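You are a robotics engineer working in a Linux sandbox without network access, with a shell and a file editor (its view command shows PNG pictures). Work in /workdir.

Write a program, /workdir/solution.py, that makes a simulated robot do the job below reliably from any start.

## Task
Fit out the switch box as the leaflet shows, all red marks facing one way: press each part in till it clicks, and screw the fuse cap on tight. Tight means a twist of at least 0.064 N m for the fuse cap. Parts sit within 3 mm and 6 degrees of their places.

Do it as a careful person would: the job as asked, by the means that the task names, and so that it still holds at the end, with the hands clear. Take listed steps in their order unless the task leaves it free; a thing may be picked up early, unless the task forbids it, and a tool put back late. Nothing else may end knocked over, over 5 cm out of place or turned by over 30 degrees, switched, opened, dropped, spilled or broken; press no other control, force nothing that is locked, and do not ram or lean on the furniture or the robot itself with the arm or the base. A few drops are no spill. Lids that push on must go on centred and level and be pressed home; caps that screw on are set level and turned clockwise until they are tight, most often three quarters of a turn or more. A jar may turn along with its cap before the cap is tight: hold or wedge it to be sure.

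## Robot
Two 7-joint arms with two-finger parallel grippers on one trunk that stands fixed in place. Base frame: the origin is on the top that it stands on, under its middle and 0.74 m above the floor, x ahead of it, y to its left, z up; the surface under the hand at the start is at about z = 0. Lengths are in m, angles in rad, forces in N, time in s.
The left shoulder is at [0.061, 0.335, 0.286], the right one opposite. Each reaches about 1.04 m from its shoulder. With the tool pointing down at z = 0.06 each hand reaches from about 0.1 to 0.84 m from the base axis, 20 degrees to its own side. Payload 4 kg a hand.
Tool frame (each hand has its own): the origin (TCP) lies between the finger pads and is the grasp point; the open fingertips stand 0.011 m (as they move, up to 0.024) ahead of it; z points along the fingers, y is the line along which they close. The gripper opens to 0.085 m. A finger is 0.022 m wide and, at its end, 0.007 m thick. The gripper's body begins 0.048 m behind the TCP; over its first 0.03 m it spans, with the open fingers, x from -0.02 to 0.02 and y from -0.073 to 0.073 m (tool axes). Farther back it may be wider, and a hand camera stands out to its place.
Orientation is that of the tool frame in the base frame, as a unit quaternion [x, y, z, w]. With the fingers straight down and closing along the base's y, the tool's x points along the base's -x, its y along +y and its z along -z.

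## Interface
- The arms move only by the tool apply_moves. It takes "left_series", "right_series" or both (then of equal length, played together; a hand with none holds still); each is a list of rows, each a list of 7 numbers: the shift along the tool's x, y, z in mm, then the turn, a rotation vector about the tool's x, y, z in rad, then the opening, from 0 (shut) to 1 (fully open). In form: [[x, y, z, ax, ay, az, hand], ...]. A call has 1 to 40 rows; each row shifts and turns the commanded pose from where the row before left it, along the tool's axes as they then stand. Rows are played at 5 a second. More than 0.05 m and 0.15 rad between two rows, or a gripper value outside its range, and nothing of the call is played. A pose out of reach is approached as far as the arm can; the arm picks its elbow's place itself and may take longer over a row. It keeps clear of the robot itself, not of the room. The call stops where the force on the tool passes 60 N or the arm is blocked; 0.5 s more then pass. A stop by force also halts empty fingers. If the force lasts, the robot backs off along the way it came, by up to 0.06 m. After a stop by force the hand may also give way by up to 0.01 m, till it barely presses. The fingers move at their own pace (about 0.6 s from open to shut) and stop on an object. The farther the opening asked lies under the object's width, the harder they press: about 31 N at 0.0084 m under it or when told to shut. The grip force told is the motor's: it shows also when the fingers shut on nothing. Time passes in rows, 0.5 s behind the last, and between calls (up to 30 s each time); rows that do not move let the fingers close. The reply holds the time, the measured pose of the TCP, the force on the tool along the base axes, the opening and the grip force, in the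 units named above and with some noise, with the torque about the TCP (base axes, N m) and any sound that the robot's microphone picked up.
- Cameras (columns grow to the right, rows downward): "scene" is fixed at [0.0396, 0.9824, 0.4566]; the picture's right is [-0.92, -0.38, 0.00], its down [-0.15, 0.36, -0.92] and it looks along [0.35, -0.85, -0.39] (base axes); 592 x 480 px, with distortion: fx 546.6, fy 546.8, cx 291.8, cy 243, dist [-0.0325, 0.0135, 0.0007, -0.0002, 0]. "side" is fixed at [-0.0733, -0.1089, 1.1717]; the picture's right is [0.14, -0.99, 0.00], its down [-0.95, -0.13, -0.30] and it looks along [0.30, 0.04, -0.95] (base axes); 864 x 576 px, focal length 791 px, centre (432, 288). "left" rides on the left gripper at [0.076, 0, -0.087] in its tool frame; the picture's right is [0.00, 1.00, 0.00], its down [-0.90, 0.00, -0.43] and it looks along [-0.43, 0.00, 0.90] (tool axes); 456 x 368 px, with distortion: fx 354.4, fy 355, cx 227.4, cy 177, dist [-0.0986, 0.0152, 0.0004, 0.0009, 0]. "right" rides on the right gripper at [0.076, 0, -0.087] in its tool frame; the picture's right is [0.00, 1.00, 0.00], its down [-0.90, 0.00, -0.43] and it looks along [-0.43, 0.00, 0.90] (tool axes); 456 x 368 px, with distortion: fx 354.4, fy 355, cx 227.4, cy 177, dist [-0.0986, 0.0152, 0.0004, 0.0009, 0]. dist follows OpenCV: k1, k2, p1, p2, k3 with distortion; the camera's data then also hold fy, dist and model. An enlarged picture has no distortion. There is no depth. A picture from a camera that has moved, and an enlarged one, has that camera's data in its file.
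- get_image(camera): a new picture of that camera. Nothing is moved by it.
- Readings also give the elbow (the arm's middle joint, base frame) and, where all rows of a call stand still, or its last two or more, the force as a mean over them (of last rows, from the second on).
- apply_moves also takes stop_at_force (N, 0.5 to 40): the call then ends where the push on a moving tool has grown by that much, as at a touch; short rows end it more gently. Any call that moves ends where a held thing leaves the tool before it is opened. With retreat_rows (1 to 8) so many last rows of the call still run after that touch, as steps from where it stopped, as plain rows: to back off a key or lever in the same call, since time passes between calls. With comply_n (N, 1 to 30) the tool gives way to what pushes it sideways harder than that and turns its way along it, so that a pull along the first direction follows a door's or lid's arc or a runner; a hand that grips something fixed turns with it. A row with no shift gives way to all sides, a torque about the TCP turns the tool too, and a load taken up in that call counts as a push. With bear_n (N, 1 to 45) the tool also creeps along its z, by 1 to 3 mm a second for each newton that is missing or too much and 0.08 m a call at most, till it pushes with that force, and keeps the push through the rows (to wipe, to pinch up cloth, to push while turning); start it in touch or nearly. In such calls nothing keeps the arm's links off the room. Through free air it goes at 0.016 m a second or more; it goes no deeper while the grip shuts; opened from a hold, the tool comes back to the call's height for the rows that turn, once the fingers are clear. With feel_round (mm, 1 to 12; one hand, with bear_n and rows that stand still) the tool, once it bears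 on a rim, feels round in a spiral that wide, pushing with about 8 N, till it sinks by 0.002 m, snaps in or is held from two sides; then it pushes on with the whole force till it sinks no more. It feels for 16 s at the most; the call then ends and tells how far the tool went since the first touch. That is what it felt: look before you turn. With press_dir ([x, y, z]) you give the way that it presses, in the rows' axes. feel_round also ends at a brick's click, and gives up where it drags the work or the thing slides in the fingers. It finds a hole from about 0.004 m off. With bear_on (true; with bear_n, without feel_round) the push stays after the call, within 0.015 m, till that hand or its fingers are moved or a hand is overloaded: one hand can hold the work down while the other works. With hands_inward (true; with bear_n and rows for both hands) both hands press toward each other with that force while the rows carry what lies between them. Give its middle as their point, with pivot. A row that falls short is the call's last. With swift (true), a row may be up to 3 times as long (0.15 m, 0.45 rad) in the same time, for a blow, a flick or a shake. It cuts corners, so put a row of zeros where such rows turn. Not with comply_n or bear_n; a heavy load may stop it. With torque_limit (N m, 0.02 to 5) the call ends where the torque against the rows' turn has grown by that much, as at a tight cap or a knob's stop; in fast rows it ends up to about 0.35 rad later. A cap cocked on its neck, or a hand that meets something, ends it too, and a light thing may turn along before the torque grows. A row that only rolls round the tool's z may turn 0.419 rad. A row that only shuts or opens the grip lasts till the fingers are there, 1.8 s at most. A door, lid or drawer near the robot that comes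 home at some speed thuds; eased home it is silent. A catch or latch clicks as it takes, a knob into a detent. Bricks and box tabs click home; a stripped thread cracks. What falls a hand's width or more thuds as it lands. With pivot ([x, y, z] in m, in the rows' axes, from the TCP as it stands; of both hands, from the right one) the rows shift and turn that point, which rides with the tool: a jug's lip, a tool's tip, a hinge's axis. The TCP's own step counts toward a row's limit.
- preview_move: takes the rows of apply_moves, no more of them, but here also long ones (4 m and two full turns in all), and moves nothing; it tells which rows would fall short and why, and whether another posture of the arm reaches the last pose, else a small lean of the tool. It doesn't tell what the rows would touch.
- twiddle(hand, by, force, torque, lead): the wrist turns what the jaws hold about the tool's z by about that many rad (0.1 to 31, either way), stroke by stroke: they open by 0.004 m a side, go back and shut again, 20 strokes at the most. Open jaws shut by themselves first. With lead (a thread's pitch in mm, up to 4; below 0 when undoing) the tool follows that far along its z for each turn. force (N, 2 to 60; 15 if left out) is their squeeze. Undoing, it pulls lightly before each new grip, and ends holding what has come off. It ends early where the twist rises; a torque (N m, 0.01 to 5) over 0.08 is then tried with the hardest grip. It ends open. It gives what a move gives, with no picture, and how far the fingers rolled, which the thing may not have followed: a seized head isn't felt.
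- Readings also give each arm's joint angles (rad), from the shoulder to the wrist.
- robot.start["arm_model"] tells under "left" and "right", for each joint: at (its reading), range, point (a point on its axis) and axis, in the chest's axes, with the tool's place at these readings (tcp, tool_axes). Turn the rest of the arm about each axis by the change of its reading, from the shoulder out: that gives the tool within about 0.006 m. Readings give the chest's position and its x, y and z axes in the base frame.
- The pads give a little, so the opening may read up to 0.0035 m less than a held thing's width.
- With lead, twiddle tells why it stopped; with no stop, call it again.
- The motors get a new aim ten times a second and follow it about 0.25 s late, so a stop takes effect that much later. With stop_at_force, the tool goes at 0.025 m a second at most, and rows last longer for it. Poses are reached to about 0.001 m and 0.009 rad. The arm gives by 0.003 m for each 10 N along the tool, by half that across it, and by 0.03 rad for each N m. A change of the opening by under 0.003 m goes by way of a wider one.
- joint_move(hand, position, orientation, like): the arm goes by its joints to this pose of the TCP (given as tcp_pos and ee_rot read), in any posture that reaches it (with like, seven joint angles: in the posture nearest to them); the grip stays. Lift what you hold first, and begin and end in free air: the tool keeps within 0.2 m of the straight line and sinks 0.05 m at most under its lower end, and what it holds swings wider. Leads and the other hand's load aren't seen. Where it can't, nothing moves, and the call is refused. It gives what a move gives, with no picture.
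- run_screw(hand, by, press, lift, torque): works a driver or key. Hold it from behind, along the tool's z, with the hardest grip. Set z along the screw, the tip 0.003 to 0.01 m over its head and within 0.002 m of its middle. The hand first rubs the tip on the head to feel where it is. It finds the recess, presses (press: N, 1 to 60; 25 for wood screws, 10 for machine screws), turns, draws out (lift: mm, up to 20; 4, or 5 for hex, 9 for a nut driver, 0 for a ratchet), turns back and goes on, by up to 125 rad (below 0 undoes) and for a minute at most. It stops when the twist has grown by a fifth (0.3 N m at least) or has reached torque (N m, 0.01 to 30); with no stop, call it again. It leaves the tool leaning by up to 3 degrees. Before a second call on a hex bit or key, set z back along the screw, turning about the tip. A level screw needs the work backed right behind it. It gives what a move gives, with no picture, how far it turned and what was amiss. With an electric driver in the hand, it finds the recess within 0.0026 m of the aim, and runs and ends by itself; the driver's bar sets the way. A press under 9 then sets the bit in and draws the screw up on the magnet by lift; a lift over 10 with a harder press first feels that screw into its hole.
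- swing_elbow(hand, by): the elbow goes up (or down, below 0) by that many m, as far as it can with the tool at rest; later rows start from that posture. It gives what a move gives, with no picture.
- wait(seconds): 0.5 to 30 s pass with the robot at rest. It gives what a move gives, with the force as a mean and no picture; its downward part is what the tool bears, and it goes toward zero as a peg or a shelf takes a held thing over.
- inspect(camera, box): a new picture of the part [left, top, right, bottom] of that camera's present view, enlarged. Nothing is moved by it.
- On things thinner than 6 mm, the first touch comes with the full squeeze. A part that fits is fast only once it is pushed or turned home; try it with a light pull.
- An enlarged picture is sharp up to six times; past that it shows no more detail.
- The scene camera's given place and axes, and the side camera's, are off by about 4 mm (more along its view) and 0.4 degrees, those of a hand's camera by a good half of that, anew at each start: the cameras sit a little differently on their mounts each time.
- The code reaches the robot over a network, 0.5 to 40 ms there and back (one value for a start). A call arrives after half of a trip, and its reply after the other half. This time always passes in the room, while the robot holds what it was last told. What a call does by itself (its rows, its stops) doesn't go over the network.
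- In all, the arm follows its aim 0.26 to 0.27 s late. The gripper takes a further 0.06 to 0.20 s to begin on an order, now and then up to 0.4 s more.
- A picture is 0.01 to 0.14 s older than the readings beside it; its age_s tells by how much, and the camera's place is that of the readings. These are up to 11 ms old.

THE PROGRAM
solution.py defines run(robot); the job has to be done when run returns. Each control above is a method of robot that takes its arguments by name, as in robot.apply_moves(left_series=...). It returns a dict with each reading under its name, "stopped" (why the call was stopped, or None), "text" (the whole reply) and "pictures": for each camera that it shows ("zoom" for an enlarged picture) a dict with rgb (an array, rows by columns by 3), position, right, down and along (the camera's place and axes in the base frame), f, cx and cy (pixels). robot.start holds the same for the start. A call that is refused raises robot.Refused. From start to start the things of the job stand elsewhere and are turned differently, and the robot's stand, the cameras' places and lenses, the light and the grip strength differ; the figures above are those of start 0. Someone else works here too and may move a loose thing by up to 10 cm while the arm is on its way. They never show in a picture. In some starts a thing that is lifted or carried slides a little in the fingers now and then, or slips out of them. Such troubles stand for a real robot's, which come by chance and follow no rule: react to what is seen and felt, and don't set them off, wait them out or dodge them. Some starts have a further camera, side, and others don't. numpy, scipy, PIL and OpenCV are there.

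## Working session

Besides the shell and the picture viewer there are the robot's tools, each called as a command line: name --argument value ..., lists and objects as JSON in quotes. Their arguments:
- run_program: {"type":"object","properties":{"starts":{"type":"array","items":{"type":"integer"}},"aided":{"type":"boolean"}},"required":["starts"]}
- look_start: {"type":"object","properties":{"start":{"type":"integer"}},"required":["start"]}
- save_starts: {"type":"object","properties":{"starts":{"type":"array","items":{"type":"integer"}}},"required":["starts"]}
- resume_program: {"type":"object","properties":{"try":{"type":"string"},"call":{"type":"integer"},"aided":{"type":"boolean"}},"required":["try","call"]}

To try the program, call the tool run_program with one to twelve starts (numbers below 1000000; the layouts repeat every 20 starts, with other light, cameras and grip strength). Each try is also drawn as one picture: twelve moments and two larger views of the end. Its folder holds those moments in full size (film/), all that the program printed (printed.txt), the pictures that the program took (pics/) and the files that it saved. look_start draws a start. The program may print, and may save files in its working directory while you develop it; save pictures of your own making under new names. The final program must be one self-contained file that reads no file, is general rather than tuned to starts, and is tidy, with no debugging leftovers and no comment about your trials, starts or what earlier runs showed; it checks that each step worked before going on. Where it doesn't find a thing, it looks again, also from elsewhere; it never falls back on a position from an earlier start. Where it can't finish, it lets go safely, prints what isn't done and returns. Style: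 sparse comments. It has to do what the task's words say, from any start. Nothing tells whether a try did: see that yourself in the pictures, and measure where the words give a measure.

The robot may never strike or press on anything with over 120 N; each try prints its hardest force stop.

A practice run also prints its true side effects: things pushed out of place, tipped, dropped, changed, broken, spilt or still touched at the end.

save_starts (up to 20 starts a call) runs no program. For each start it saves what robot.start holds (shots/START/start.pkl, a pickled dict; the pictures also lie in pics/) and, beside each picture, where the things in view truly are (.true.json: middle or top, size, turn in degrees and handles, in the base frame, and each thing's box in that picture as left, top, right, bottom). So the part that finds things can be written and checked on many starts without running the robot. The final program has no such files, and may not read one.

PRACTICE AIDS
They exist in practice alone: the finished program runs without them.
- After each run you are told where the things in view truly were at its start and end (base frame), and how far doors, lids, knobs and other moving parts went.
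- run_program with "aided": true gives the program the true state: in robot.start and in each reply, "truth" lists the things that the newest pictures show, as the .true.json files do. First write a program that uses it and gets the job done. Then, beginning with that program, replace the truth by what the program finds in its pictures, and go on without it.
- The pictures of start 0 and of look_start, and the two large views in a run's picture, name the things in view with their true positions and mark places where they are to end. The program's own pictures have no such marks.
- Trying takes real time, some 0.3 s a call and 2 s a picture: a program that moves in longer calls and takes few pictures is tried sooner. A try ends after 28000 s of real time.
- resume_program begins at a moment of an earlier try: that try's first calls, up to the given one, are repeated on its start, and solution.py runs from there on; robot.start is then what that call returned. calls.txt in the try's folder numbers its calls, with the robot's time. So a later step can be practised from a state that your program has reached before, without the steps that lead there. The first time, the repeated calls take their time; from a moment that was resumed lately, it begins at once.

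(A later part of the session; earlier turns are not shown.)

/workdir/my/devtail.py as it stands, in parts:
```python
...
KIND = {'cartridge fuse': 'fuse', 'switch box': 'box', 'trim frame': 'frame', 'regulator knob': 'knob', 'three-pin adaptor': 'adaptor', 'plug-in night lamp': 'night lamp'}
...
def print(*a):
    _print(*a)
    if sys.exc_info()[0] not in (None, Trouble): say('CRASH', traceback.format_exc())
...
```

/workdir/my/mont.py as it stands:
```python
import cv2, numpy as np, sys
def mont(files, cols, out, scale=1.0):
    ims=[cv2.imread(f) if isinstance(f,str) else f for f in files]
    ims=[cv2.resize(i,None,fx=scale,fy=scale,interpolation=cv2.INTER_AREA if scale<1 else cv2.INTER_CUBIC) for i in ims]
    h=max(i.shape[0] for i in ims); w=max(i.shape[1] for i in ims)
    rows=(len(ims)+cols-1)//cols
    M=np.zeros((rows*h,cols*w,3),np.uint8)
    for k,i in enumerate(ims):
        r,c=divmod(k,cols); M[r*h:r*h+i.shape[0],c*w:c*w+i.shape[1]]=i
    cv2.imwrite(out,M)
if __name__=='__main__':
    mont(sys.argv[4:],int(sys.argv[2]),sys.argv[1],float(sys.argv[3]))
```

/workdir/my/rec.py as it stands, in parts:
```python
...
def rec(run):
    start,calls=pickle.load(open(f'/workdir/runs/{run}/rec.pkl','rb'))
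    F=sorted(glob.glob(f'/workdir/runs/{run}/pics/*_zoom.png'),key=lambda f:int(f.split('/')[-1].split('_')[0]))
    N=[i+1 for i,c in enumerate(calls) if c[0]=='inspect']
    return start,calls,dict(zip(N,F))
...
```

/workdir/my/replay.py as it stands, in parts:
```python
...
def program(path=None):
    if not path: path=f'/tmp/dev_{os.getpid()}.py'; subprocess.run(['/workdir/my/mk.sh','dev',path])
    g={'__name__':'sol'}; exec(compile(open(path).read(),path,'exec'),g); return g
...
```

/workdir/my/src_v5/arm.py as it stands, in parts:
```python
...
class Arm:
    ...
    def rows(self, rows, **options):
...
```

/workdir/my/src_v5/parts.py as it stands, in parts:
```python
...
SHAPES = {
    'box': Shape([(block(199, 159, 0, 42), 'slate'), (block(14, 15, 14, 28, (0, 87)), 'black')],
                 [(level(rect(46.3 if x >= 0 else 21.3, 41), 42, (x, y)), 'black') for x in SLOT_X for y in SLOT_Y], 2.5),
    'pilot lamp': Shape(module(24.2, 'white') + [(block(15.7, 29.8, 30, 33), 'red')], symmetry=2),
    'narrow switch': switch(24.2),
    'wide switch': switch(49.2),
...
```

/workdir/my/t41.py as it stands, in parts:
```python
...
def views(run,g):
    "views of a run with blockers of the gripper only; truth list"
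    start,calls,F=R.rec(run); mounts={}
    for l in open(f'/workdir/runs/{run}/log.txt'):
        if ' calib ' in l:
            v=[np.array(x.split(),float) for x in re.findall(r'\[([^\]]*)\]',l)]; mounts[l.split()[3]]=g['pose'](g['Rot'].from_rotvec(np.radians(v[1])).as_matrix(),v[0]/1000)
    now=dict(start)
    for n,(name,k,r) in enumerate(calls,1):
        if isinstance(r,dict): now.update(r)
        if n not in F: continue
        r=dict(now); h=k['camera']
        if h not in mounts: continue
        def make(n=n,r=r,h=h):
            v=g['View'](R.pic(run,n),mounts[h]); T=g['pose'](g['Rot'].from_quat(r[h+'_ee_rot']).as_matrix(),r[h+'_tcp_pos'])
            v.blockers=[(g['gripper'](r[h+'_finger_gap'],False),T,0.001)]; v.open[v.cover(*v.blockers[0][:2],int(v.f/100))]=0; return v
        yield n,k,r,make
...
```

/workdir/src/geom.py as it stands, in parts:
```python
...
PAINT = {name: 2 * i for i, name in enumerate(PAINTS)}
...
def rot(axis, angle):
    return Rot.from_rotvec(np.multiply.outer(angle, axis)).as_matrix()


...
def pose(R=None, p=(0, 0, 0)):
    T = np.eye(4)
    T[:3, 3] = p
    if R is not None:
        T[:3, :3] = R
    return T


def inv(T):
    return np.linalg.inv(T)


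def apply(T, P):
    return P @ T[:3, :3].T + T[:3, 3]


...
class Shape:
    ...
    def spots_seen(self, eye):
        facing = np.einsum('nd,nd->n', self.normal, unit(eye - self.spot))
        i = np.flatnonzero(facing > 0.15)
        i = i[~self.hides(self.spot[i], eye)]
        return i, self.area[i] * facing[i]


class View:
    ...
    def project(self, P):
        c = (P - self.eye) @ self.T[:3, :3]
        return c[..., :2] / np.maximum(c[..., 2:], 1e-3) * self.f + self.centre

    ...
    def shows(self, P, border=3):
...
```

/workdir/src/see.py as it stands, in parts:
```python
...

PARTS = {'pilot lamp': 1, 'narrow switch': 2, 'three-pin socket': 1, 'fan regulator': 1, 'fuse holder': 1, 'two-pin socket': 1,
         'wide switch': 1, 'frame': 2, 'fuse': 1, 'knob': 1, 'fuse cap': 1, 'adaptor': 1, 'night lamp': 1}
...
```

```bash
cd /workdir/my; export OMP_NUM_THREADS=1 OPENBLAS_NUM_THREADS=1; cat rec.py | head -40; grep -E "SURE" ../runs/028_start61/log.txt | head -24 | cut -c1-120; python3 rec.py 028_start61 4 0.8 169 174 180 184 103 106 160 31 40 46 47 48
```

```text
# rec.py RUN cols scale call...: montage of the pictures of these calls (a-b for ranges) in /tmp/m.png
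import sys,pickle,glob,cv2,functools,numpy as np
sys.path.insert(0,'/workdir/my')
from mont import mont
@functools.lru_cache(None)
def rec(run):
    start,calls=pickle.load(open(f'/workdir/runs/{run}/rec.pkl','rb'))
    F=sorted(glob.glob(f'/workdir/runs/{run}/pics/*_zoom.png'),key=lambda f:int(f.split('/')[-1].split('_')[0]))
    N=[i+1 for i,c in enumerate(calls) if c[0]=='inspect']
    return start,calls,dict(zip(N,F))
def pic(run,n):
    _,calls,F=rec(run); return dict(calls[n-1][2]['pictures']['zoom'],rgb=cv2.imread(F[n])[:,:,::-1].copy())
if __name__=='__main__':
    F=rec(sys.argv[1])[2]; ims=[]
    for a in sys.argv[4:]:
        lo,hi=(map(int,a.split('-')) if '-' in a else (int(a),)*2)
        for n in range(lo,hi+1):
            if n in F:
                im=cv2.imread(F[n]); k=min(1,400/im.shape[0]); im=cv2.resize(im,None,fx=k,fy=k); cv2.putText(im,str(n),(5,25),0,0.8,(0,255,255),2); ims.append(im)
    mont(ims,int(sys.argv[2]),'/tmp/m.png',float(sys.argv[3]))
  47  127.7 see night lamp mid [ 264.8 -169.7   30.8] yaw 1.7 tilt 40.1 fit 0.71 v2 SURE
  53  139.5 see fuse mid [ 276.1 -285.    19.9] yaw -90.0 tilt 0.0 fit 0.76 v2 SURE
  55  139.5 see knob mid [ 374.8 -423.7    8.3] yaw -172.4 tilt 0.0 fit 0.94 v1 SURE
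  60  149.5 see frame mid [ 385.3 -180.3   16. ] yaw 90.4 tilt 0.0 fit 0.81 v1 SURE
  64  152.8 see frame mid [ 470.1 -180.6   16. ] yaw 90.5 tilt 0.0 fit 0.84 v1 SURE
  70  163.4 see fuse holder mid [452.5 487.2  22. ] yaw 28.6 tilt 0.0 fit 0.81 v1 SURE
  87  219.3 see narrow switch mid [225.7 398.9  21. ] yaw -173.5 tilt 0.0 fit 0.63 v3 SURE
 100  259.2 see narrow switch mid [362.2 309.2  22.4] yaw -44.5 tilt 0.0 fit 0.63 v3 SURE
 108  286.0 see pilot lamp mid [156.4 127.6  16.5] yaw 142.2 tilt 0.0 fit 0.84 v1 SURE
 150  395.5 see adaptor mid [145.7  -8.3  24. ] yaw 14.4 tilt 0.0 fit 0.63 v3 SURE
 199  512.2 see fuse cap mid [ 623.6 -372.6   10. ] yaw -4.6 tilt 0.0 fit 0.91 v1 SURE
 231  577.4 see wide switch mid [267.2 108.1  16.9] yaw -138.3 tilt 0.0 fit 0.71 v2 SURE
 274  666.0 see pilot lamp mid [157.8 127.1  16.5] yaw 142.5 tilt 0.0 fit 0.89 v1 SURE
 307  738.1 see pilot lamp mid [157.9 127.2  16.5] yaw 142.5 tilt 0.0 fit 0.80 v2 SURE
 415  933.8 see narrow switch mid [225.6 398.8  21. ] yaw -173.4 tilt 0.0 fit 0.63 v3 SURE
 447  999.3 see knob mid [ 373.7 -424.7    8.3] yaw -172.1 tilt 0.0 fit 0.91 v1 SURE
 451 1005.0 see fuse cap mid [ 623.6 -372.7   10. ] yaw -4.8 tilt 0.0 fit 0.86 v1 SURE
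 456 1009.5 see frame mid [ 469.6 -180.    17.4] yaw 90.6 tilt 0.6 fit 0.78 v2 SURE
 463 1023.1 see fuse holder mid [452.9 486.5  22. ] yaw 28.4 tilt 0.0 fit 0.85 v1 SURE
 472 1033.2 see frame mid [ 385.7 -179.8   17.5] yaw 89.2 tilt 2.5 fit 0.81 v1 SURE
 480 1047.4 see fuse mid [ 275.9 -285.2   19.8] yaw -90.1 tilt 0.0 fit 0.74 v3 SURE
 487 1062.8 see wide switch mid [267.8 107.3  17. ] yaw -137.6 tilt 0.0 fit 0.88 v1 SURE
 490 1066.2 see night lamp mid [ 264.8 -170.6   30.1] yaw 1.3 tilt 37.0 fit 0.72 v3 SURE
 495 1081.3 see adaptor mid [145.7  -9.5  24. ] yaw 14.6 tilt 0.0 fit 0.80 v1 SURE
```

View /tmp/m.png

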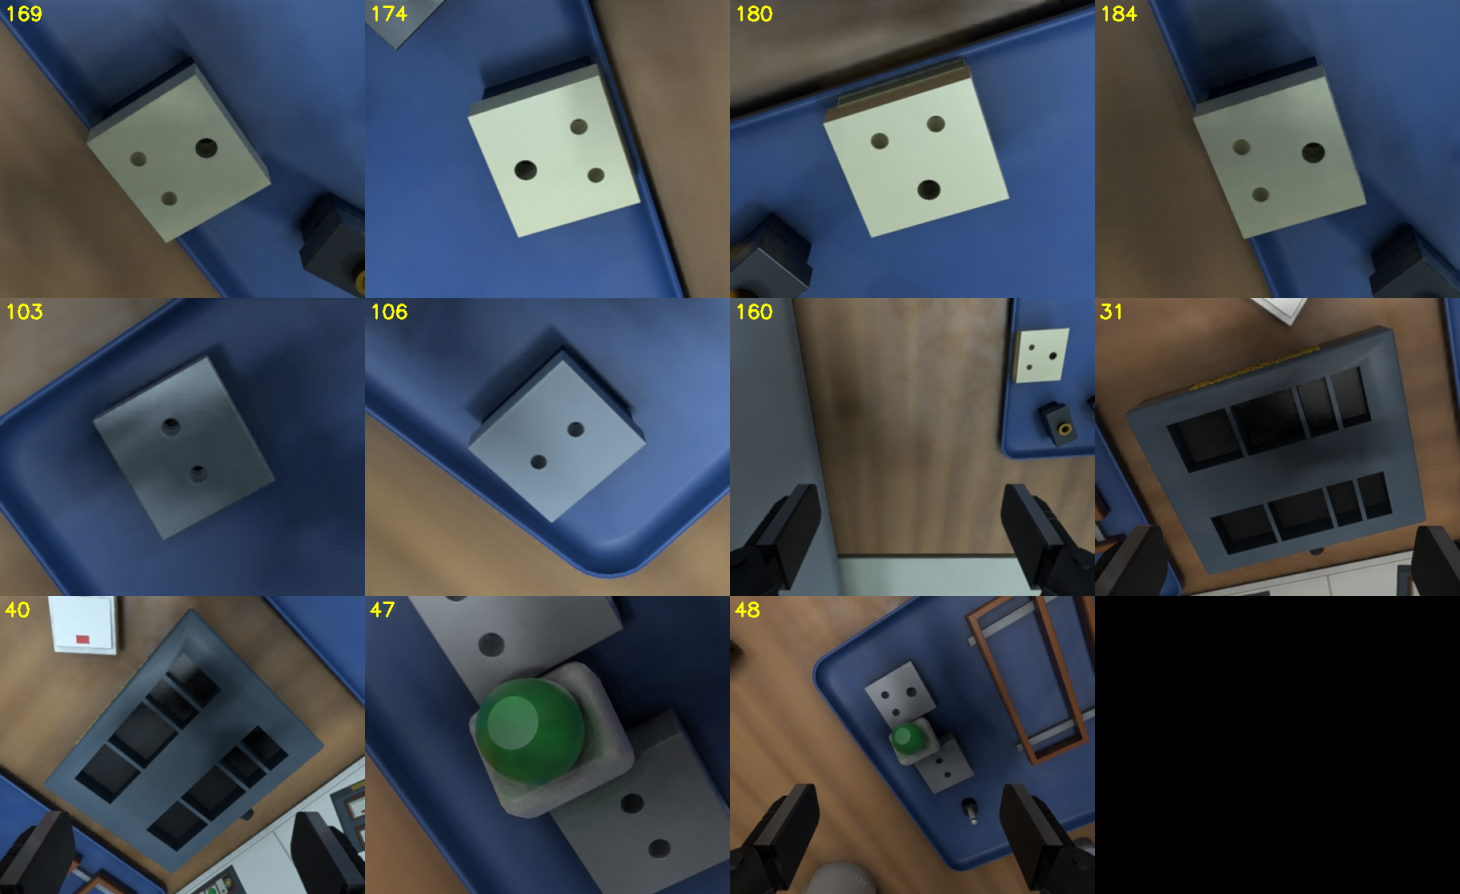

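```bash
cd /workdir/my; export OMP_NUM_THREADS=1 OPENBLAS_NUM_THREADS=1
cat > t47.py <<'P'
# colour casts: tones of box top and of parts per run and camera
import sys,glob,os
from t41 import *
g=program(); globals().update({k:v for k,v in g.items() if not k.startswith('__')})
name=lambda t:KIND.get(t['name'],t['name'].replace(' module',''))
tone=lambda rgb: np.log(rgb+12)@np.float32([[1/3,1,-.5],[1/3,0,1],[1/3,-1,-.5]])
out=[]
for run in sorted(os.path.basename(d) for d in glob.glob('/workdir/runs/02[7-9]*')):
    start,calls,F=R.rec(run); rows=[]
    first=[int(l.split()[0]) for l in open(f'/workdir/runs/{run}/log.txt') if ' done ' in l or ' calib ' in l]
    for n,k,r,make in views(run,g):
        if n>first[1]+250 or n<20: continue
        v=None
        for t in r.get('truth',[]):
            kind=name(t)
            if t['tilt']>1: continue
            if kind=='box' and n<=first[1] or kind in('three-pin socket','two-pin socket','fan regulator','wide switch','narrow switch','knob','frame') and t['centre'][2]<0.03:
                v=v or make(); sh=SHAPES[kind]; Rm=rot(Z,np.radians(t['yaw'])); T=pose(Rm,np.array(t['centre'])-Rm@sh.middle)
                i,area=sh.spots_seen(apply(inv(T),v.eye)); i=i[(sh.normal[i,2]>0.9)&(sh.paint[i]==PAINT[sh.solids[0][1]])]; P=apply(T,sh.spot[i]); ok=v.shows(P)
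                if ok.mean()>0.8:
                    uv=v.project(P[ok]).round().astype(int); rows.append((run,k['camera'],kind,n,np.median(v.rgb[uv[:,1],uv[:,0]],0),np.array(t['centre'])))
    out+=rows
    for h in ('left','right'):
        s=f'{run[-2:]} {h[0]}'
        for kind in ('box','three-pin socket','two-pin socket','wide switch','knob','frame'):
            a=[tone(x[4]) for x in rows if x[1]==h and x[2]==kind]
            s+=' | '+kind[:3]+(' %.2f %5.2f %5.2f'%tuple(np.median(a,0)) if a else ' '*17)
        print(s,flush=True)
pickle.dump(out,open('tones.pkl','wb'))
P
python3 t47.py
```

```text
Traceback (most recent call last):
  File "/workdir/my/t47.py", line 28, in <module>
    print(s,flush=True)
    ~~~~~^^^^^^^^^^^^^^
TypeError: print() got an unexpected keyword argument 'flush'
```

```bash
cd /workdir/my; export OMP_NUM_THREADS=1 OPENBLAS_NUM_THREADS=1; sed -i 's/,flush=True//' t47.py; time python3 t47.py
```

```text
60 l | box 4.55 -0.16 -0.02 | thr 5.19  0.25  0.04 | two 5.06 -0.05 -0.02 | wid 5.06  0.05 -0.01 | kno                  | fra 4.32  0.42 -0.04
60 r | box 4.57 -0.26  0.01 | thr                  | two                  | wid 5.39 -0.05  0.01 | kno 4.58 -0.13 -0.02 | fra 4.39  0.44 -0.06
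61 l | box 4.64 -0.37  0.04 | thr 5.24  0.03  0.10 | two 5.00 -0.26  0.02 | wid 5.52 -0.15  0.04 | kno                  | fra                 
61 r | box 4.60 -0.22  0.01 | thr                  | two                  | wid 5.45  0.00  0.01 | kno 4.63 -0.10 -0.01 | fra 4.20  0.50 -0.06
65 l | box 4.51 -0.16  0.00 | thr 5.30  0.25  0.06 | two 4.70 -0.04 -0.02 | wid 5.33  0.04  0.00 | kno                  | fra                 
65 r | box 4.50 -0.11  0.00 | thr 4.96  0.30  0.06 | two 5.07  0.02 -0.01 | wid 5.17  0.10  0.01 | kno 4.66  0.00 -0.02 | fra 4.47  0.48 -0.08
70 l | box 4.77 -0.19  0.01 | thr 5.33  0.21  0.07 | two 5.01 -0.05 -0.00 | wid 5.41  0.02  0.01 | kno 5.12 -0.05 -0.00 | fra                 
70 r | box 4.88 -0.15  0.01 | thr 5.21  0.27  0.08 | two 5.26 -0.04 -0.00 | wid 5.52  0.03  0.01 | kno 5.19 -0.03 -0.00 | fra 4.68  0.51 -0.06
71 l | box 4.49 -0.32  0.03 | thr 5.03  0.10  0.09 | two 4.69 -0.20  0.02 | wid 5.39 -0.12  0.03 | kno                  | fra                 
71 r | box 4.51 -0.13  0.01 | thr 4.92  0.29  0.07 | two                  | wid 5.16  0.07  0.01 | kno 4.55 -0.00 -0.01 | fra 4.25  0.53 -0.06
72 l | box 4.64 -0.18  0.03 | thr 5.25  0.22  0.09 | two 4.92 -0.07  0.01 | wid 5.34  0.01  0.03 | kno                  | fra 4.20  0.48 -0.02
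72 r | box 4.65 -0.15  0.02 | thr                  | two 5.11 -0.02  0.01 | wid                  | kno 4.73 -0.02  0.00 | fra 4.21  0.67 -0.04
73 l | box 4.76 -0.14  0.02 | thr 5.15  0.26  0.08 | two 5.13 -0.03  0.01 | wid 5.54  0.01  0.01 | kno 5.01 -0.01  0.00 | fra 4.23  0.65 -0.04
73 r | box 4.76 -0.14  0.03 | thr                  | two                  | wid 5.58  0.00 -0.00 | kno 4.43  0.03 -0.01 | fra 4.41  0.63 -0.03
74 l | box 4.63 -0.11  0.02 | thr 5.32  0.26  0.07 | two 5.10 -0.00  0.00 | wid 5.43  0.06  0.02 | kno                  | fra                 
74 r | box 4.84 -0.10  0.00 | thr                  | two                  | wid                  | kno 4.93  0.02 -0.02 | fra 4.64  0.60 -0.07
75 l | box 4.59 -0.06 -0.02 | thr 5.29  0.33  0.03 | two 4.97  0.06 -0.03 | wid 5.40  0.15 -0.01 | kno                  | fra                 
75 r | box 4.57 -0.18  0.01 | thr                  | two                  | wid                  | kno 4.44 -0.07 -0.01 | fra 4.46  0.48 -0.07
76 l | box 4.74 -0.32  0.02 | thr 5.35  0.11  0.08 | two 5.19 -0.19  0.01 | wid 5.51 -0.10  0.03 | kno                  | fra                 
76 r | box 4.73 -0.18 -0.01 | thr                  | two                  | wid                  | kno 4.79 -0.02 -0.03 | fra 4.69  0.45 -0.10
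77 l | box 4.44 -0.12 -0.00 | thr 5.10  0.28  0.05 | two 4.77 -0.01 -0.02 | wid 5.20  0.08 -0.00 | kno                  | fra 4.02  0.43 -0.05
77 r | box 4.53 -0.11  0.01 | thr 4.70  0.33  0.07 | two                  | wid 5.31  0.09  0.01 | kno 4.69  0.00 -0.01 | fra 4.33  0.59 -0.06
78 l | box 4.40 -0.17  0.02 | thr 5.11  0.22  0.08 | two 4.83 -0.06  0.01 | wid 5.28  0.02  0.03 | kno                  | fra                 
78 r | box 4.52 -0.15  0.02 | thr                  | two 4.75 -0.02  0.01 | wid 5.15  0.05  0.02 | kno 4.84 -0.03  0.00 | fra 4.29  0.48 -0.06
79 l | box 4.60 -0.27  0.01 | thr 5.10  0.14  0.06 | two 4.98 -0.15 -0.00 | wid 5.46 -0.06  0.01 | kno 4.52 -0.13 -0.01 | fra 4.39  0.53 -0.06
79 r | box 4.75 -0.23  0.01 | thr                  | two                  | wid 5.10 -0.01  0.01 | kno 5.09 -0.09 -0.01 | fra 4.40  0.52 -0.07/workdir/my/t47.py:20: RuntimeWarning: Mean of empty slice.
  if ok.mean()>0.8:
numpy/_core/_methods.py:144: RuntimeWarning: invalid value encountered in scalar divide
  ret = ret.dtype.type(ret / rcount)

real	0m21.135s
user	0m19.003s
sys	0m1.102s
```

```bash
cd /workdir/my; export OMP_NUM_THREADS=1 OPENBLAS_NUM_THREADS=1; awk '$1>=160 && $1<=245' ../runs/028_start74/log.txt | cut -c1-190; python3 rec.py 028_start74 4 0.8 167-176 223-243; python3 - <<'P'
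import rec
s,c,F=rec.rec('028_start74')
for n in (174,232):
    for m in range(n,n-5,-1):
        if c[m-1][0]=='inspect': print([t for t in c[m-1][2]['truth'] if t['tilt']>1]); break
P
```

```text
 160  295.5 see fan regulator mid [372.5 263.6  24.5] yaw -10.0 tilt 0.0 fit 0.96 v1 SURE
 160  295.5 examined fan regulator -> [ 0.9 -0.5 -0. ] [-0.  -0.  -0.1]
 164  300.8    apply l {'stop_at_force': 5} [372.8 264.1  46.3] F [0.4, -0.2, 0.4] gap 0.0649 
 166  303.6 TROUBLE the fan regulator slipped out of the fingers
 166  303.6 DOUBT [370.4 264.6 145.9]
 166  303.6 == fan regulator
 167  304.3    joint l  [370.7 264.4 167.4] F [1.1, 0.3, 0.4] gap 0.0352 stopped (left hand): the held thing left the tool; the commanded pose is now the measured one
 168  306.9 visit left [399.   46.4  59.1] 0.32
 169  306.9 box [ 0.3 -0.4 -0.1] [0.  0.  0.1] sup 0.83 2334
 170  306.9 see fan regulator mid [372.7 131.8  81.3] yaw 91.2 tilt 121.1 fit 0.37 v1 
 172  306.9 see fan regulator mid [356.5 216.7  18.6] yaw -22.9 tilt 81.6 fit 0.92 v1 
 173  314.3 visit left [356.5 216.7  18.6] 0.25
 174  314.3 see wide switch mid [361.6 215.1  27. ] yaw 157.2 tilt 79.5 fit 0.89 v1 
 174  314.3 see fan regulator mid [360.6 211.7  26.7] yaw -22.7 tilt 80.2 fit 0.85 v2 SURE
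 174  314.3 examined fan regulator -> [5.6 7.1 4.1] [-1.4  0.1  0.9]
 175  314.3 plan direct None
 175  314.3 plan STAGE left cost 2.9 lean 45 goal [200.  40.   0.]
 179  330.5 see fan regulator mid [359.6 211.3  26.9] yaw -24.4 tilt 81.5 fit 0.94 v1 
 179  330.5 see fan regulator mid [360.1 212.2  26. ] yaw -23.2 tilt 80.5 fit 0.83 v3 SURE
 179  330.5 examined fan regulator -> [-0.5 -0.5 -0.4] [ 0.3 -0.5 -0.4]
 183  340.1    apply l {'stop_at_force': 5} [355.3 199.6  44.4] F [-0.2, -0.1, 0.1] gap 0.069 
 185  342.7 pick True gap 48.7
 185  342.7 PUT fan regulator [200.  40.   0.] yaw -90.0 tilt 0.0
 189  355.8    apply l {'stop_at_force': 2.5} [215.9  40.2  41.9] F [-0.3, 0.4, 0.6] gap 0.0487 stopped in row 19 (left hand): the force on the tool changed by as much as was asked; the comm
 192  359.2 == fan regulator
 192  359.2 plan direct left cost 0.1 lean 0 goal [431.5  -4.9  24.1]
 195  367.8 see fan regulator mid [201.5  39.8  20.5] yaw -90.4 tilt 0.0 fit 0.85 v1 SURE
 195  367.8 examined fan regulator -> [ 0.6  1.7 -4.1] [ 0.  -0.2 -0.2]
 199  373.1    apply l {'stop_at_force': 5} [201.6  39.6  43.1] F [-1.4, 0.6, 0.6] gap 0.0655 
 201  375.9 pick True gap 45.2
 203  378.0 box [-0.3  0.6  0. ] [-0. -0.  0.] sup 0.94 1180
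 205  379.3 box [ 0.1 -0.   0.1] [-0.  -0.  -0.1] sup 0.84 1171
 206  380.2 over [ 0.   0.  24.7] [-0.1 -0.2  0.3] true [-0.7 -0.1  5.6] t0
 207  381.7    apply l {'stop_at_force': 3} [432.   -3.7  86.8] F [-1.0, -0.3, -0.6] gap 0.0452 
 208  385.0    apply l {'bear_n': 7} [432.3  -4.5  67.1] F [-0.6, 0.4, 6.5] gap 0.0452 heard: snap
 208  385.0 in True True [-0.4  0.2  0. ] [-0.1 -0.   0.3]
 209  386.3    apply l {'bear_n': 3} [432.2  -4.5  67.1] F [2.2, -1.8, 2.5] gap 0.0452 
 213  389.3 seated True [-0.2  0.1 -0.8] [-0.1 -0.1  0.3] fit 0.92
 213  389.3 done fan regulator (50, 42, 24) clicks 4
 213  389.3 == fuse holder
 213  389.3 plan direct left cost 0.2 lean 0 goal [351.8 110.4  24.2]
 216  395.3 see fuse holder mid [277.9 131.1  18. ] yaw 164.0 tilt 0.0 fit 0.90 v1 SURE
 216  395.3 examined fuse holder -> [-0.2 -0.  -0. ] [ 0.  -0.  -0.3]
 220  400.7    apply l {'stop_at_force': 5} [277.9 130.7  42.6] F [0.2, 0.1, 0.9] gap 0.0653 
 222  403.4    apply l  [278.  131.8 166.1] F [0.4, 0.3, -0.6] gap 0.0353 stopped in row 5 (left hand): the held thing left the tool; the commanded pose is now the measured one
 222  403.4 TROUBLE the fuse holder slipped out of the fingers
 222  403.4 DOUBT [278.  131.8 141.7]
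 222  403.4 == fuse holder
 223  406.0 visit left [399.2  46.3  62.7] 0.32
 224  406.0 box [ 0.2 -0.4 -0. ] [-0.   0.   0.1] sup 0.78 2612
 225  406.0 see fuse holder mid [370.2 147.9  76.9] yaw 80.8 tilt 114.6 fit 0.60 v1 
 227  410.4 visit left [370.2 147.9  76.9] 0.25
 228  410.4 see fuse holder mid [341.8 162.6  41.5] yaw -57.5 tilt 104.8 fit 0.74 v1 
 228  410.4 see fuse holder mid [340.4 161.2  29.3] yaw -70.7 tilt 124.6 fit 0.63 v2 
 228  410.4 examined fuse holder -> [ -3.1 -53.   14.9] [ 63.8 -77.8 -56.2]
 230  410.4 see fuse cap mid [262.2 -97.5  17.5] yaw 28.0 tilt 141.6 fit 0.33 v1 
 231  427.4 visit left [340.4 161.2  29.3] 0.25
 232  427.4 see fuse holder mid [340.7 166.1   8.8] yaw -59.2 tilt 116.7 fit 0.71 v1 
 232  427.4 see fuse holder mid [336.4 161.3  17.8] yaw 90.6 tilt 164.1 fit 0.86 v3 SURE
 232  427.4 examined fuse holder -> [-2.9 -1.6 12.4] [-4.3 44.5  0.9]
 233  427.4 plan direct None
 233  427.4 plan STAGE None
 233  427.4 plan STAGE None
 233  427.4 DOUBT [336.4 161.3  17.8]
 233  427.4 TROUBLE no way to grip the fuse holder
 233  427.4 == fuse holder
 234  444.1 visit left [398.8  46.2  62.6] 0.32
 235  444.1 box [ 0.1 -0.2 -0. ] [-0.  -0.  -0.2] sup 0.76 2491
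 236  444.1 see fuse holder mid [335.5 137.4  66.4] yaw -94.2 tilt 146.8 fit 0.59 v1 
 238  450.0 visit left [335.5 137.4  66.4] 0.25
 239  450.0 see fuse holder mid [327.2 161.   52. ] yaw 87.7 tilt 168.4 fit 0.74 v1 
 239  450.0 see fuse holder mid [335.6 162.8  30.8] yaw -97.0 tilt 149.3 fit 0.67 v2 
 239  450.0 examined fuse holder -> [-4.5 -8.2 42.3] [ 7.  -0.2  2.5]
 241  466.3 visit left [335.6 162.8  30.8] 0.25
 242  466.3 see fuse holder mid [336.6 161.9  19.2] yaw 88.4 tilt 163.9 fit 0.90 v1 
 242  466.3 see fuse holder mid [336.8 161.8  19.7] yaw 88.7 tilt 165.2 fit 0.81 v3 SURE
 242  466.3 examined fuse holder -> [-2.8 -4.8 11.4] [-5.7 29.6  1. ]
 243  466.3 plan direct None
 243  466.3 plan STAGE None
 243  466.3 plan STAGE None
 243  466.3 DOUBT [336.8 161.8  19.7]
 243  466.3 TROUBLE no way to grip the fuse holder
 243  466.3 == fuse holder
 244  486.5 visit left [398.5  46.   62.6] 0.32
 245  486.5 box [-0.2  0.1 -0. ] [0.  0.  0.2] sup 0.83 2522
[{'name': 'fan regulator module', 'centre': [0.36, 0.213, 0.027], 'size': [0.049, 0.045, 0.041], 'yaw': -23.0, 'tilt': 81, 'foot_top_z': [0.001, 0.052]}]
[{'name': 'fuse holder module', 'centre': [0.337, 0.162, 0.019], 'size': [0.024, 0.045, 0.036], 'yaw': 91.0, 'tilt': 165, 'foot_top_z': [-0.005, 0.043]}]
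```

View /tmp/m.png

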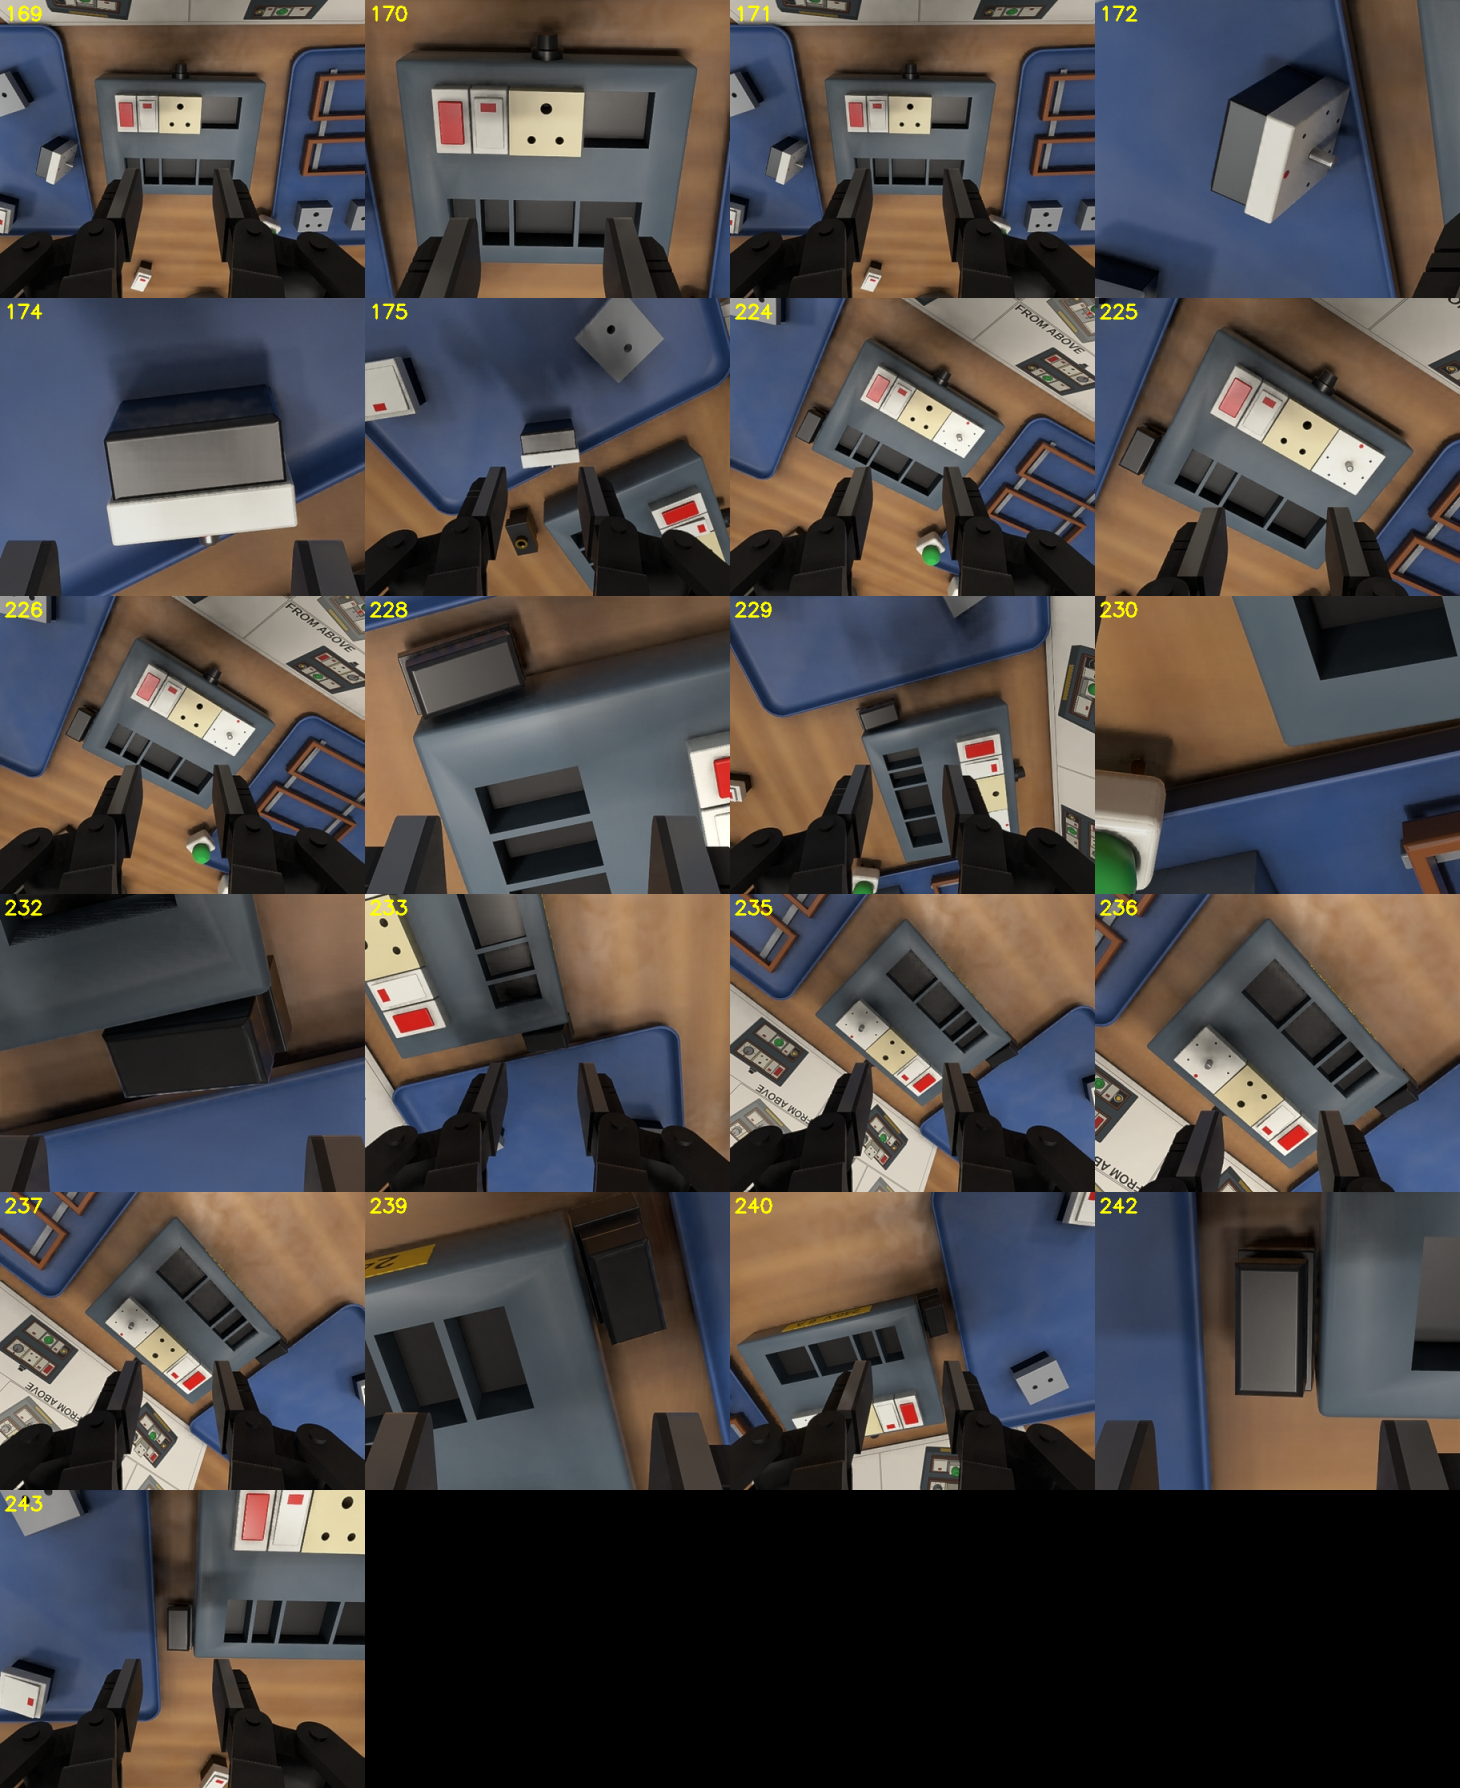

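```bash
cd /workdir/my; export OMP_NUM_THREADS=1 OPENBLAS_NUM_THREADS=1; grep -nE "TROUBLE|done|STAGE|PUT|PRESS|FOUND" ../runs/028_start75/log.txt | cut -c1-150 | head -50; python3 - <<'P'
import rec
s,c,F=rec.rec('028_start75'); last=None
for n in sorted(F):
    a=[(t['centre'],t['yaw'],t['tilt']) for t in c[n-1][2]['truth'] if t['name']=='trim frame' and t['centre'][2]>0.05 and t['centre'][2]<0.1]
    if a and a!=last and n>400: print(n,a); last=a
P
```

```text
90: 124  254.7 done pilot lamp (-62.5, 42, 24) clicks 1
108: 147  288.6 done narrow switch (-37.5, 42, 24) clicks 2
123: 168  322.9 done three-pin socket (0, 42, 24) clicks 3
138: 189  354.4 done fan regulator (50, 42, 24) clicks 4
155: 212  385.3 done fuse holder (-62.5, -42, 24) clicks 5
158: 212  385.3 plan STAGE None
159: 212  385.3 plan STAGE left cost 3.5 lean 105 goal [377.  220.   16.1]
164: 221  409.7 TROUBLE the fingers did not get round the narrow switch
167: 222  410.9 plan STAGE None
168: 222  410.9 plan STAGE left cost 3.5 lean 105 goal [180.  -63.   12.1]
174: 232  437.4 PUT narrow switch [180.  -63.   12.1] yaw -90.0 tilt 90.0
178: 238  451.7 plan STAGE left cost 3.7 lean 60 goal [380.  80.   0.]
183: 248  469.2 PUT narrow switch [380.  80.   0.] yaw -135.0 tilt 0.0
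200: 278  524.2 done narrow switch (-37.5, -42, 24) clicks 6
203: 278  524.2 plan STAGE left cost 2.1 lean 30 goal [360. 240.   4.]
208: 288  541.2 PUT two-pin socket [360. 240.   4.] yaw 0.0 tilt 0.0
233: 321  604.4 done two-pin socket (0, -42, 24) clicks 7
248: 343  642.4 done wide switch (50, -42, 24) clicks 8
256: 354  662.2 TROUBLE the frame slipped out of the fingers
268: 361  670.9 plan STAGE right cost 0.7 lean 0 goal [360. 280.   4.]
273: 371  699.1 PUT frame [360. 280.   4.] yaw -135.0 tilt 0.0
277: 377  715.2 plan STAGE right cost 0.6 lean 0 goal [360. 280.   4.]
282: 387  729.1 PUT frame [360. 280.   4.] yaw -135.0 tilt 0.0
286: 393  740.3 plan STAGE right cost 0.8 lean 0 goal [360. 280.   4.]
291: 403  763.7 PUT frame [360. 280.   4.] yaw 45.0 tilt 0.0
300: 420  801.4 TROUBLE the frame was not in the grip
306: 424  803.5 plan STAGE None
307: 424  803.5 plan STAGE None
309: 424  803.5 TROUBLE no way to grip the frame
340: 451  874.5 TROUBLE the frame was not in the grip
360: 470  898.3 plan STAGE None
361: 470  898.3 plan STAGE None
363: 470  898.3 TROUBLE no way to grip the frame
423: 540 1039.7 done frame (0, 42, 42) clicks 6
424: 540 1039.7 PRESS frame
427: 547 1048.9 PRESS three-pin socket
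430: 553 1057.3 PRESS narrow switch
437: 562 1070.9 PRESS fan regulator
545: 686 1342.9 TROUBLE the frame was not in the grip
561: 702 1368.3 TROUBLE the frame slipped out of the fingers
568: 706 1369.7 plan STAGE None
569: 706 1369.7 plan STAGE None
571: 706 1369.7 TROUBLE no way to grip the frame
582: 713 1388.0 plan STAGE None
583: 713 1388.0 plan STAGE None
585: 713 1388.0 TROUBLE no way to grip the frame
601: 731 1424.2 TROUBLE the frame was not in the grip
616: 749 1453.0 TROUBLE the frame was not in the grip
627: 756 1461.8 plan STAGE None
628: 756 1461.8 plan STAGE None
412 [([0.37, -0.079, 0.058], -173.0, 15)]
422 [([0.37, -0.073, 0.057], -177.0, 16)]
453 [([0.37, -0.073, 0.056], -177.0, 16)]
509 [([0.37, -0.073, 0.056], -177.0, 16), ([0.345, -0.022, 0.072], 3.0, 0)]
519 [([0.368, -0.09, 0.058], 178.0, 13)]
521 [([0.368, -0.09, 0.058], 178.0, 13), ([0.35, -0.105, 0.073], 3.0, 2)]
528 [([0.369, -0.089, 0.057], 176.0, 13)]
530 [([0.369, -0.089, 0.057], 176.0, 13), ([0.345, -0.021, 0.073], 3.0, 2)]
540 [([0.369, -0.095, 0.057], 174.0, 11)]
688 [([0.37, -0.093, 0.057], 173.0, 12)]
704 [([0.359, -0.094, 0.057], 175.0, 15)]
733 [([0.363, -0.082, 0.057], -179.0, 15)]
751 [([0.362, -0.079, 0.057], -177.0, 16)]
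779 [([0.362, -0.078, 0.057], -177.0, 15)]
```

```bash
cd /workdir/my; export OMP_NUM_THREADS=1 OPENBLAS_NUM_THREADS=1; awk '$1>=343 && $1<=455' ../runs/028_start75/log.txt | cut -c1-170; python3 rec.py 028_start75 4 0.8 346 356-361 364 375 376 391 392 406-424
```

```text
 343  642.4 seated True [ 0.1 -0.  -0.9] [0.1 0.2 0.1] fit 0.89
 343  642.4 done wide switch (50, -42, 24) clicks 8
 343  642.4 == frame
 343  642.4 plan direct right cost 0.2 lean 0 goal [344.2 -22.1  42.1]
 347  648.7 see frame mid [ 364.9 -290.9   16. ] yaw -89.7 tilt 0.0 fit 0.80 v1 SURE
 347  648.7 examined frame -> [-0.7 -0.2  0. ] [-0.   0.  -0.1]
 351  654.2    apply r {'stop_at_force': 5} [ 365.  -291.3   33.6] F [0.3, 0.6, -0.5] gap 0.0799 
 353  656.7 pick True gap 59.3
 354  662.2    joint r  [364.4 -72.3 149.2] F [-0.1, 0.2, 0.3] gap 0.0489 heard: thud / stopped (right hand): the held thing left the tool; the commanded pose is now the 
 354  662.2 TROUBLE the frame slipped out of the fingers
 354  662.2 DOUBT [364.7 -72.2 131.5]
 354  662.2 == frame
 355  664.2 visit right [346.4 -56.5  62.6] 0.32
 356  664.2 box [ 0.9  0.6 -0. ] [ 0.  -0.   0.1] sup 0.71 3135
 357  664.2 see frame mid [373.7 -77.7  59. ] yaw 7.6 tilt 0.0 fit 0.72 v1 
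 358  664.2 see frame mid [ 290.9 -148.4    7.1] yaw -0.0 tilt 1.5 fit 0.31 v1 
 359  670.9 visit right [373.7 -77.7  59. ] 0.3
 360  670.9 see frame mid [374.9 -78.7  59. ] yaw 6.9 tilt 0.0 fit 0.53 v1 
 360  670.9 see frame mid [369.9 -78.4  56.1] yaw 7.4 tilt 1.0 fit 0.72 v2 SURE
 360  670.9 examined frame -> [-3.9 -0.1 -2.9] [ 0.9  0.5 -0.3]
 361  670.9 plan direct None
 361  670.9 plan STAGE right cost 0.7 lean 0 goal [360. 280.   4.]
 365  691.1 see frame mid [ 450.  -290.8   16. ] yaw -89.6 tilt 0.0 fit 0.84 v1 SURE
 365  691.1 examined frame -> [-0.5 -0.3  0. ] [-0. -0.  0.]
 369  696.4    apply r {'stop_at_force': 5} [ 450.3 -290.9   33.8] F [0.1, 0.1, 0.0] gap 0.0728 
 371  699.1 pick True gap 58.7
 371  699.1 PUT frame [360. 280.   4.] yaw -135.0 tilt 0.0
 374  711.8    apply r {'stop_at_force': 2.5} [360.1 280.1  26.8] F [-0.4, -0.3, 0.6] gap 0.0587 stopped in row 24 (right hand): the force on the tool changed by as much 
 377  715.2 == frame
 377  715.2 plan direct None
 377  715.2 plan STAGE right cost 0.6 lean 0 goal [360. 280.   4.]
 381  721.6 see frame mid [358.7 280.3   9. ] yaw -134.7 tilt 0.0 fit 0.92 v1 SURE
 381  721.6 examined frame -> [ 0.9 -1.1  0.1] [ 0.  -0.1 -0.1]
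 385  726.6    apply r {'stop_at_force': 5} [358.9 280.4  26.8] F [0.3, -0.2, 0.6] gap 0.0801 
 387  729.1 pick True gap 58.9
 387  729.1 PUT frame [360. 280.   4.] yaw -135.0 tilt 0.0
 390  736.9    apply r {'stop_at_force': 2.5} [360.5 279.9  26.8] F [-0.3, -0.7, 0.2] gap 0.0589 stopped in row 24 (right hand): the force on the tool changed by as much 
 393  740.3 == frame
 393  740.3 plan direct None
 393  740.3 plan STAGE right cost 0.8 lean 0 goal [360. 280.   4.]
 397  756.1 see frame mid [359.5 280.    9. ] yaw 45.2 tilt 0.0 fit 0.87 v1 SURE
 397  756.1 examined frame -> [ 0.6 -0.8  0. ] [-0.1  0.   0.4]
 401  761.0    apply r {'stop_at_force': 5} [359.6 279.6  26.3] F [-0.2, 0.3, -0.4] gap 0.0798 
 403  763.7 pick True gap 59.0
 403  763.7 PUT frame [360. 280.   4.] yaw 45.0 tilt 0.0
 406  780.3    apply r {'stop_at_force': 2.5} [360.3 280.3  27.6] F [0.0, -0.7, 0.3] gap 0.059 stopped in row 24 (right hand): the force on the tool changed by as much as
 409  783.7 == frame
 409  783.7 plan direct right cost 1.1 lean 0 goal [345.  -21.5  42.1]
 412  789.2 see frame mid [369.4 -78.1  59. ] yaw 7.2 tilt 0.0 fit 0.69 v1 
 412  789.2 see frame mid [370.4 -78.3  59. ] yaw 7.6 tilt 0.0 fit 0.67 v3 SURE
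 412  789.2 examined frame -> [0.6 0.  2.9] [-0.9 -0.5  0.2]
 416  796.8    apply r {'stop_at_force': 5} [354.1 -80.4  79.1] F [1.2, 0.2, -0.9] gap 0.0798 
 420  801.4 DOUBT [370.4 -78.3  59. ]
 420  801.4 TROUBLE the frame was not in the grip
 420  801.4 == frame
 421  803.5 visit right [347.2 -55.9  62.6] 0.32
 422  803.5 box [ 0.3 -0.3 -0. ] [-0.  -0.  -0.2] sup 0.72 3445
 423  803.5 see frame mid [369.2 -73.4  51.4] yaw 3.0 tilt 0.0 fit 0.80 v1 SURE
 424  803.5 plan direct None
 424  803.5 plan STAGE None
 424  803.5 plan STAGE None
 424  803.5 DOUBT [369.2 -73.4  51.4]
 424  803.5 TROUBLE no way to grip the frame
 424  803.5 == frame
 425  818.0 visit right [347.6 -56.2  62.6] 0.32
 426  818.0 box [-0.  0. -0.] [-0. -0.  0.] sup 0.71 3445
 427  818.0 see frame mid [371.7 -74.2  59. ] yaw 2.3 tilt 0.0 fit 0.64 v1 
 428  818.0 see frame mid [ 467.5 -201.    16. ] yaw 0.4 tilt 0.0 fit 0.29 v1 
 429  824.7 visit right [371.7 -74.2  59. ] 0.3
 430  824.7 see frame mid [370.8 -73.7  59. ] yaw 2.7 tilt 0.0 fit 0.55 v1 
 430  824.7 see frame mid [368.8 -72.7  47. ] yaw 2.8 tilt 0.0 fit 0.58 v2 
 430  824.7 examined frame -> [ -2.8   1.6 -12. ] [-0.   0.   0.5]
 431  824.7 see frame mid [ 284.4 -209.7   16. ] yaw 0.3 tilt 0.0 fit 0.26 v1 
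 432  836.7 visit right [368.8 -72.7  47. ] 0.3
 433  836.7 see frame mid [368.7 -74.9  56.4] yaw 3.9 tilt 1.6 fit 0.71 v1 
 433  836.7 see frame mid [369.1 -68.2  59. ] yaw 2.8 tilt 0.0 fit 0.52 v3 
 433  836.7 examined frame -> [-0.1 -2.   9.4] [ 1.6 -0.2  1.1]
 435  844.0 visit right [368.7 -74.9  56.4] 0.3
 436  844.0 see frame mid [367.3 -72.6  45.6] yaw 3.2 tilt 0.0 fit 0.67 v1 
 436  844.0 see frame mid [370.7 -73.2  59. ] yaw 3.2 tilt 0.0 fit 0.64 v2 
 436  844.0 examined frame -> [2.1 1.5 2.6] [-1.6  0.2 -0.7]
 437  844.0 see frame mid [ 459.6 -152.8    5. ] yaw -0.4 tilt 0.0 fit 0.26 v1 
 438  852.3 visit right [370.7 -73.2  59. ] 0.3
 439  852.3 see frame mid [369.9 -73.7  59. ] yaw 2.7 tilt 0.0 fit 0.58 v1 
 439  852.3 see frame mid [369.7 -73.   56.8] yaw 3.4 tilt 0.0 fit 0.68 v3 SURE
 439  852.3 examined frame -> [-1.   0.3 -2.2] [ 0.  -0.   0.2]
 440  852.3 plan direct right cost 0.8 lean 0 goal [345.5 -21.7  42. ]
 443  861.5 see frame mid [370.5 -72.6  57. ] yaw 3.6 tilt 0.0 fit 0.75 v1 
 443  861.5 see frame mid [369.5 -72.8  56.5] yaw 3.4 tilt 0.0 fit 0.71 v3 SURE
 443  861.5 examined frame -> [-0.2  0.2 -0.3] [ 0.  0. -0.]
 447  869.2    apply r {'stop_at_force': 5} [353.2 -73.7  76.9] F [0.9, 0.3, 0.6] gap 0.0792 
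 448  870.4    apply r  [354.  -77.6  77.8] F [1.1, -7.3, 3.1] gap 0.0503 heard: pop
 451  874.5 DOUBT [369.5 -72.8  56.5]
 451  874.5 TROUBLE the frame was not in the grip
 451  874.5 == frame
 452  876.6 visit right [347.6 -56.2  62.5] 0.32
 453  876.6 box [-0.6  0.2 -0. ] [-0.  -0.   0.1] sup 0.69 3445
 454  876.6 see frame mid [371.  -74.1  63.6] yaw 2.8 tilt 5.1 fit 0.74 v1 
 455  876.6 see frame mid [ 460.5 -149.    13.9] yaw -0.4 tilt 10.9 fit 0.35 v1 
```

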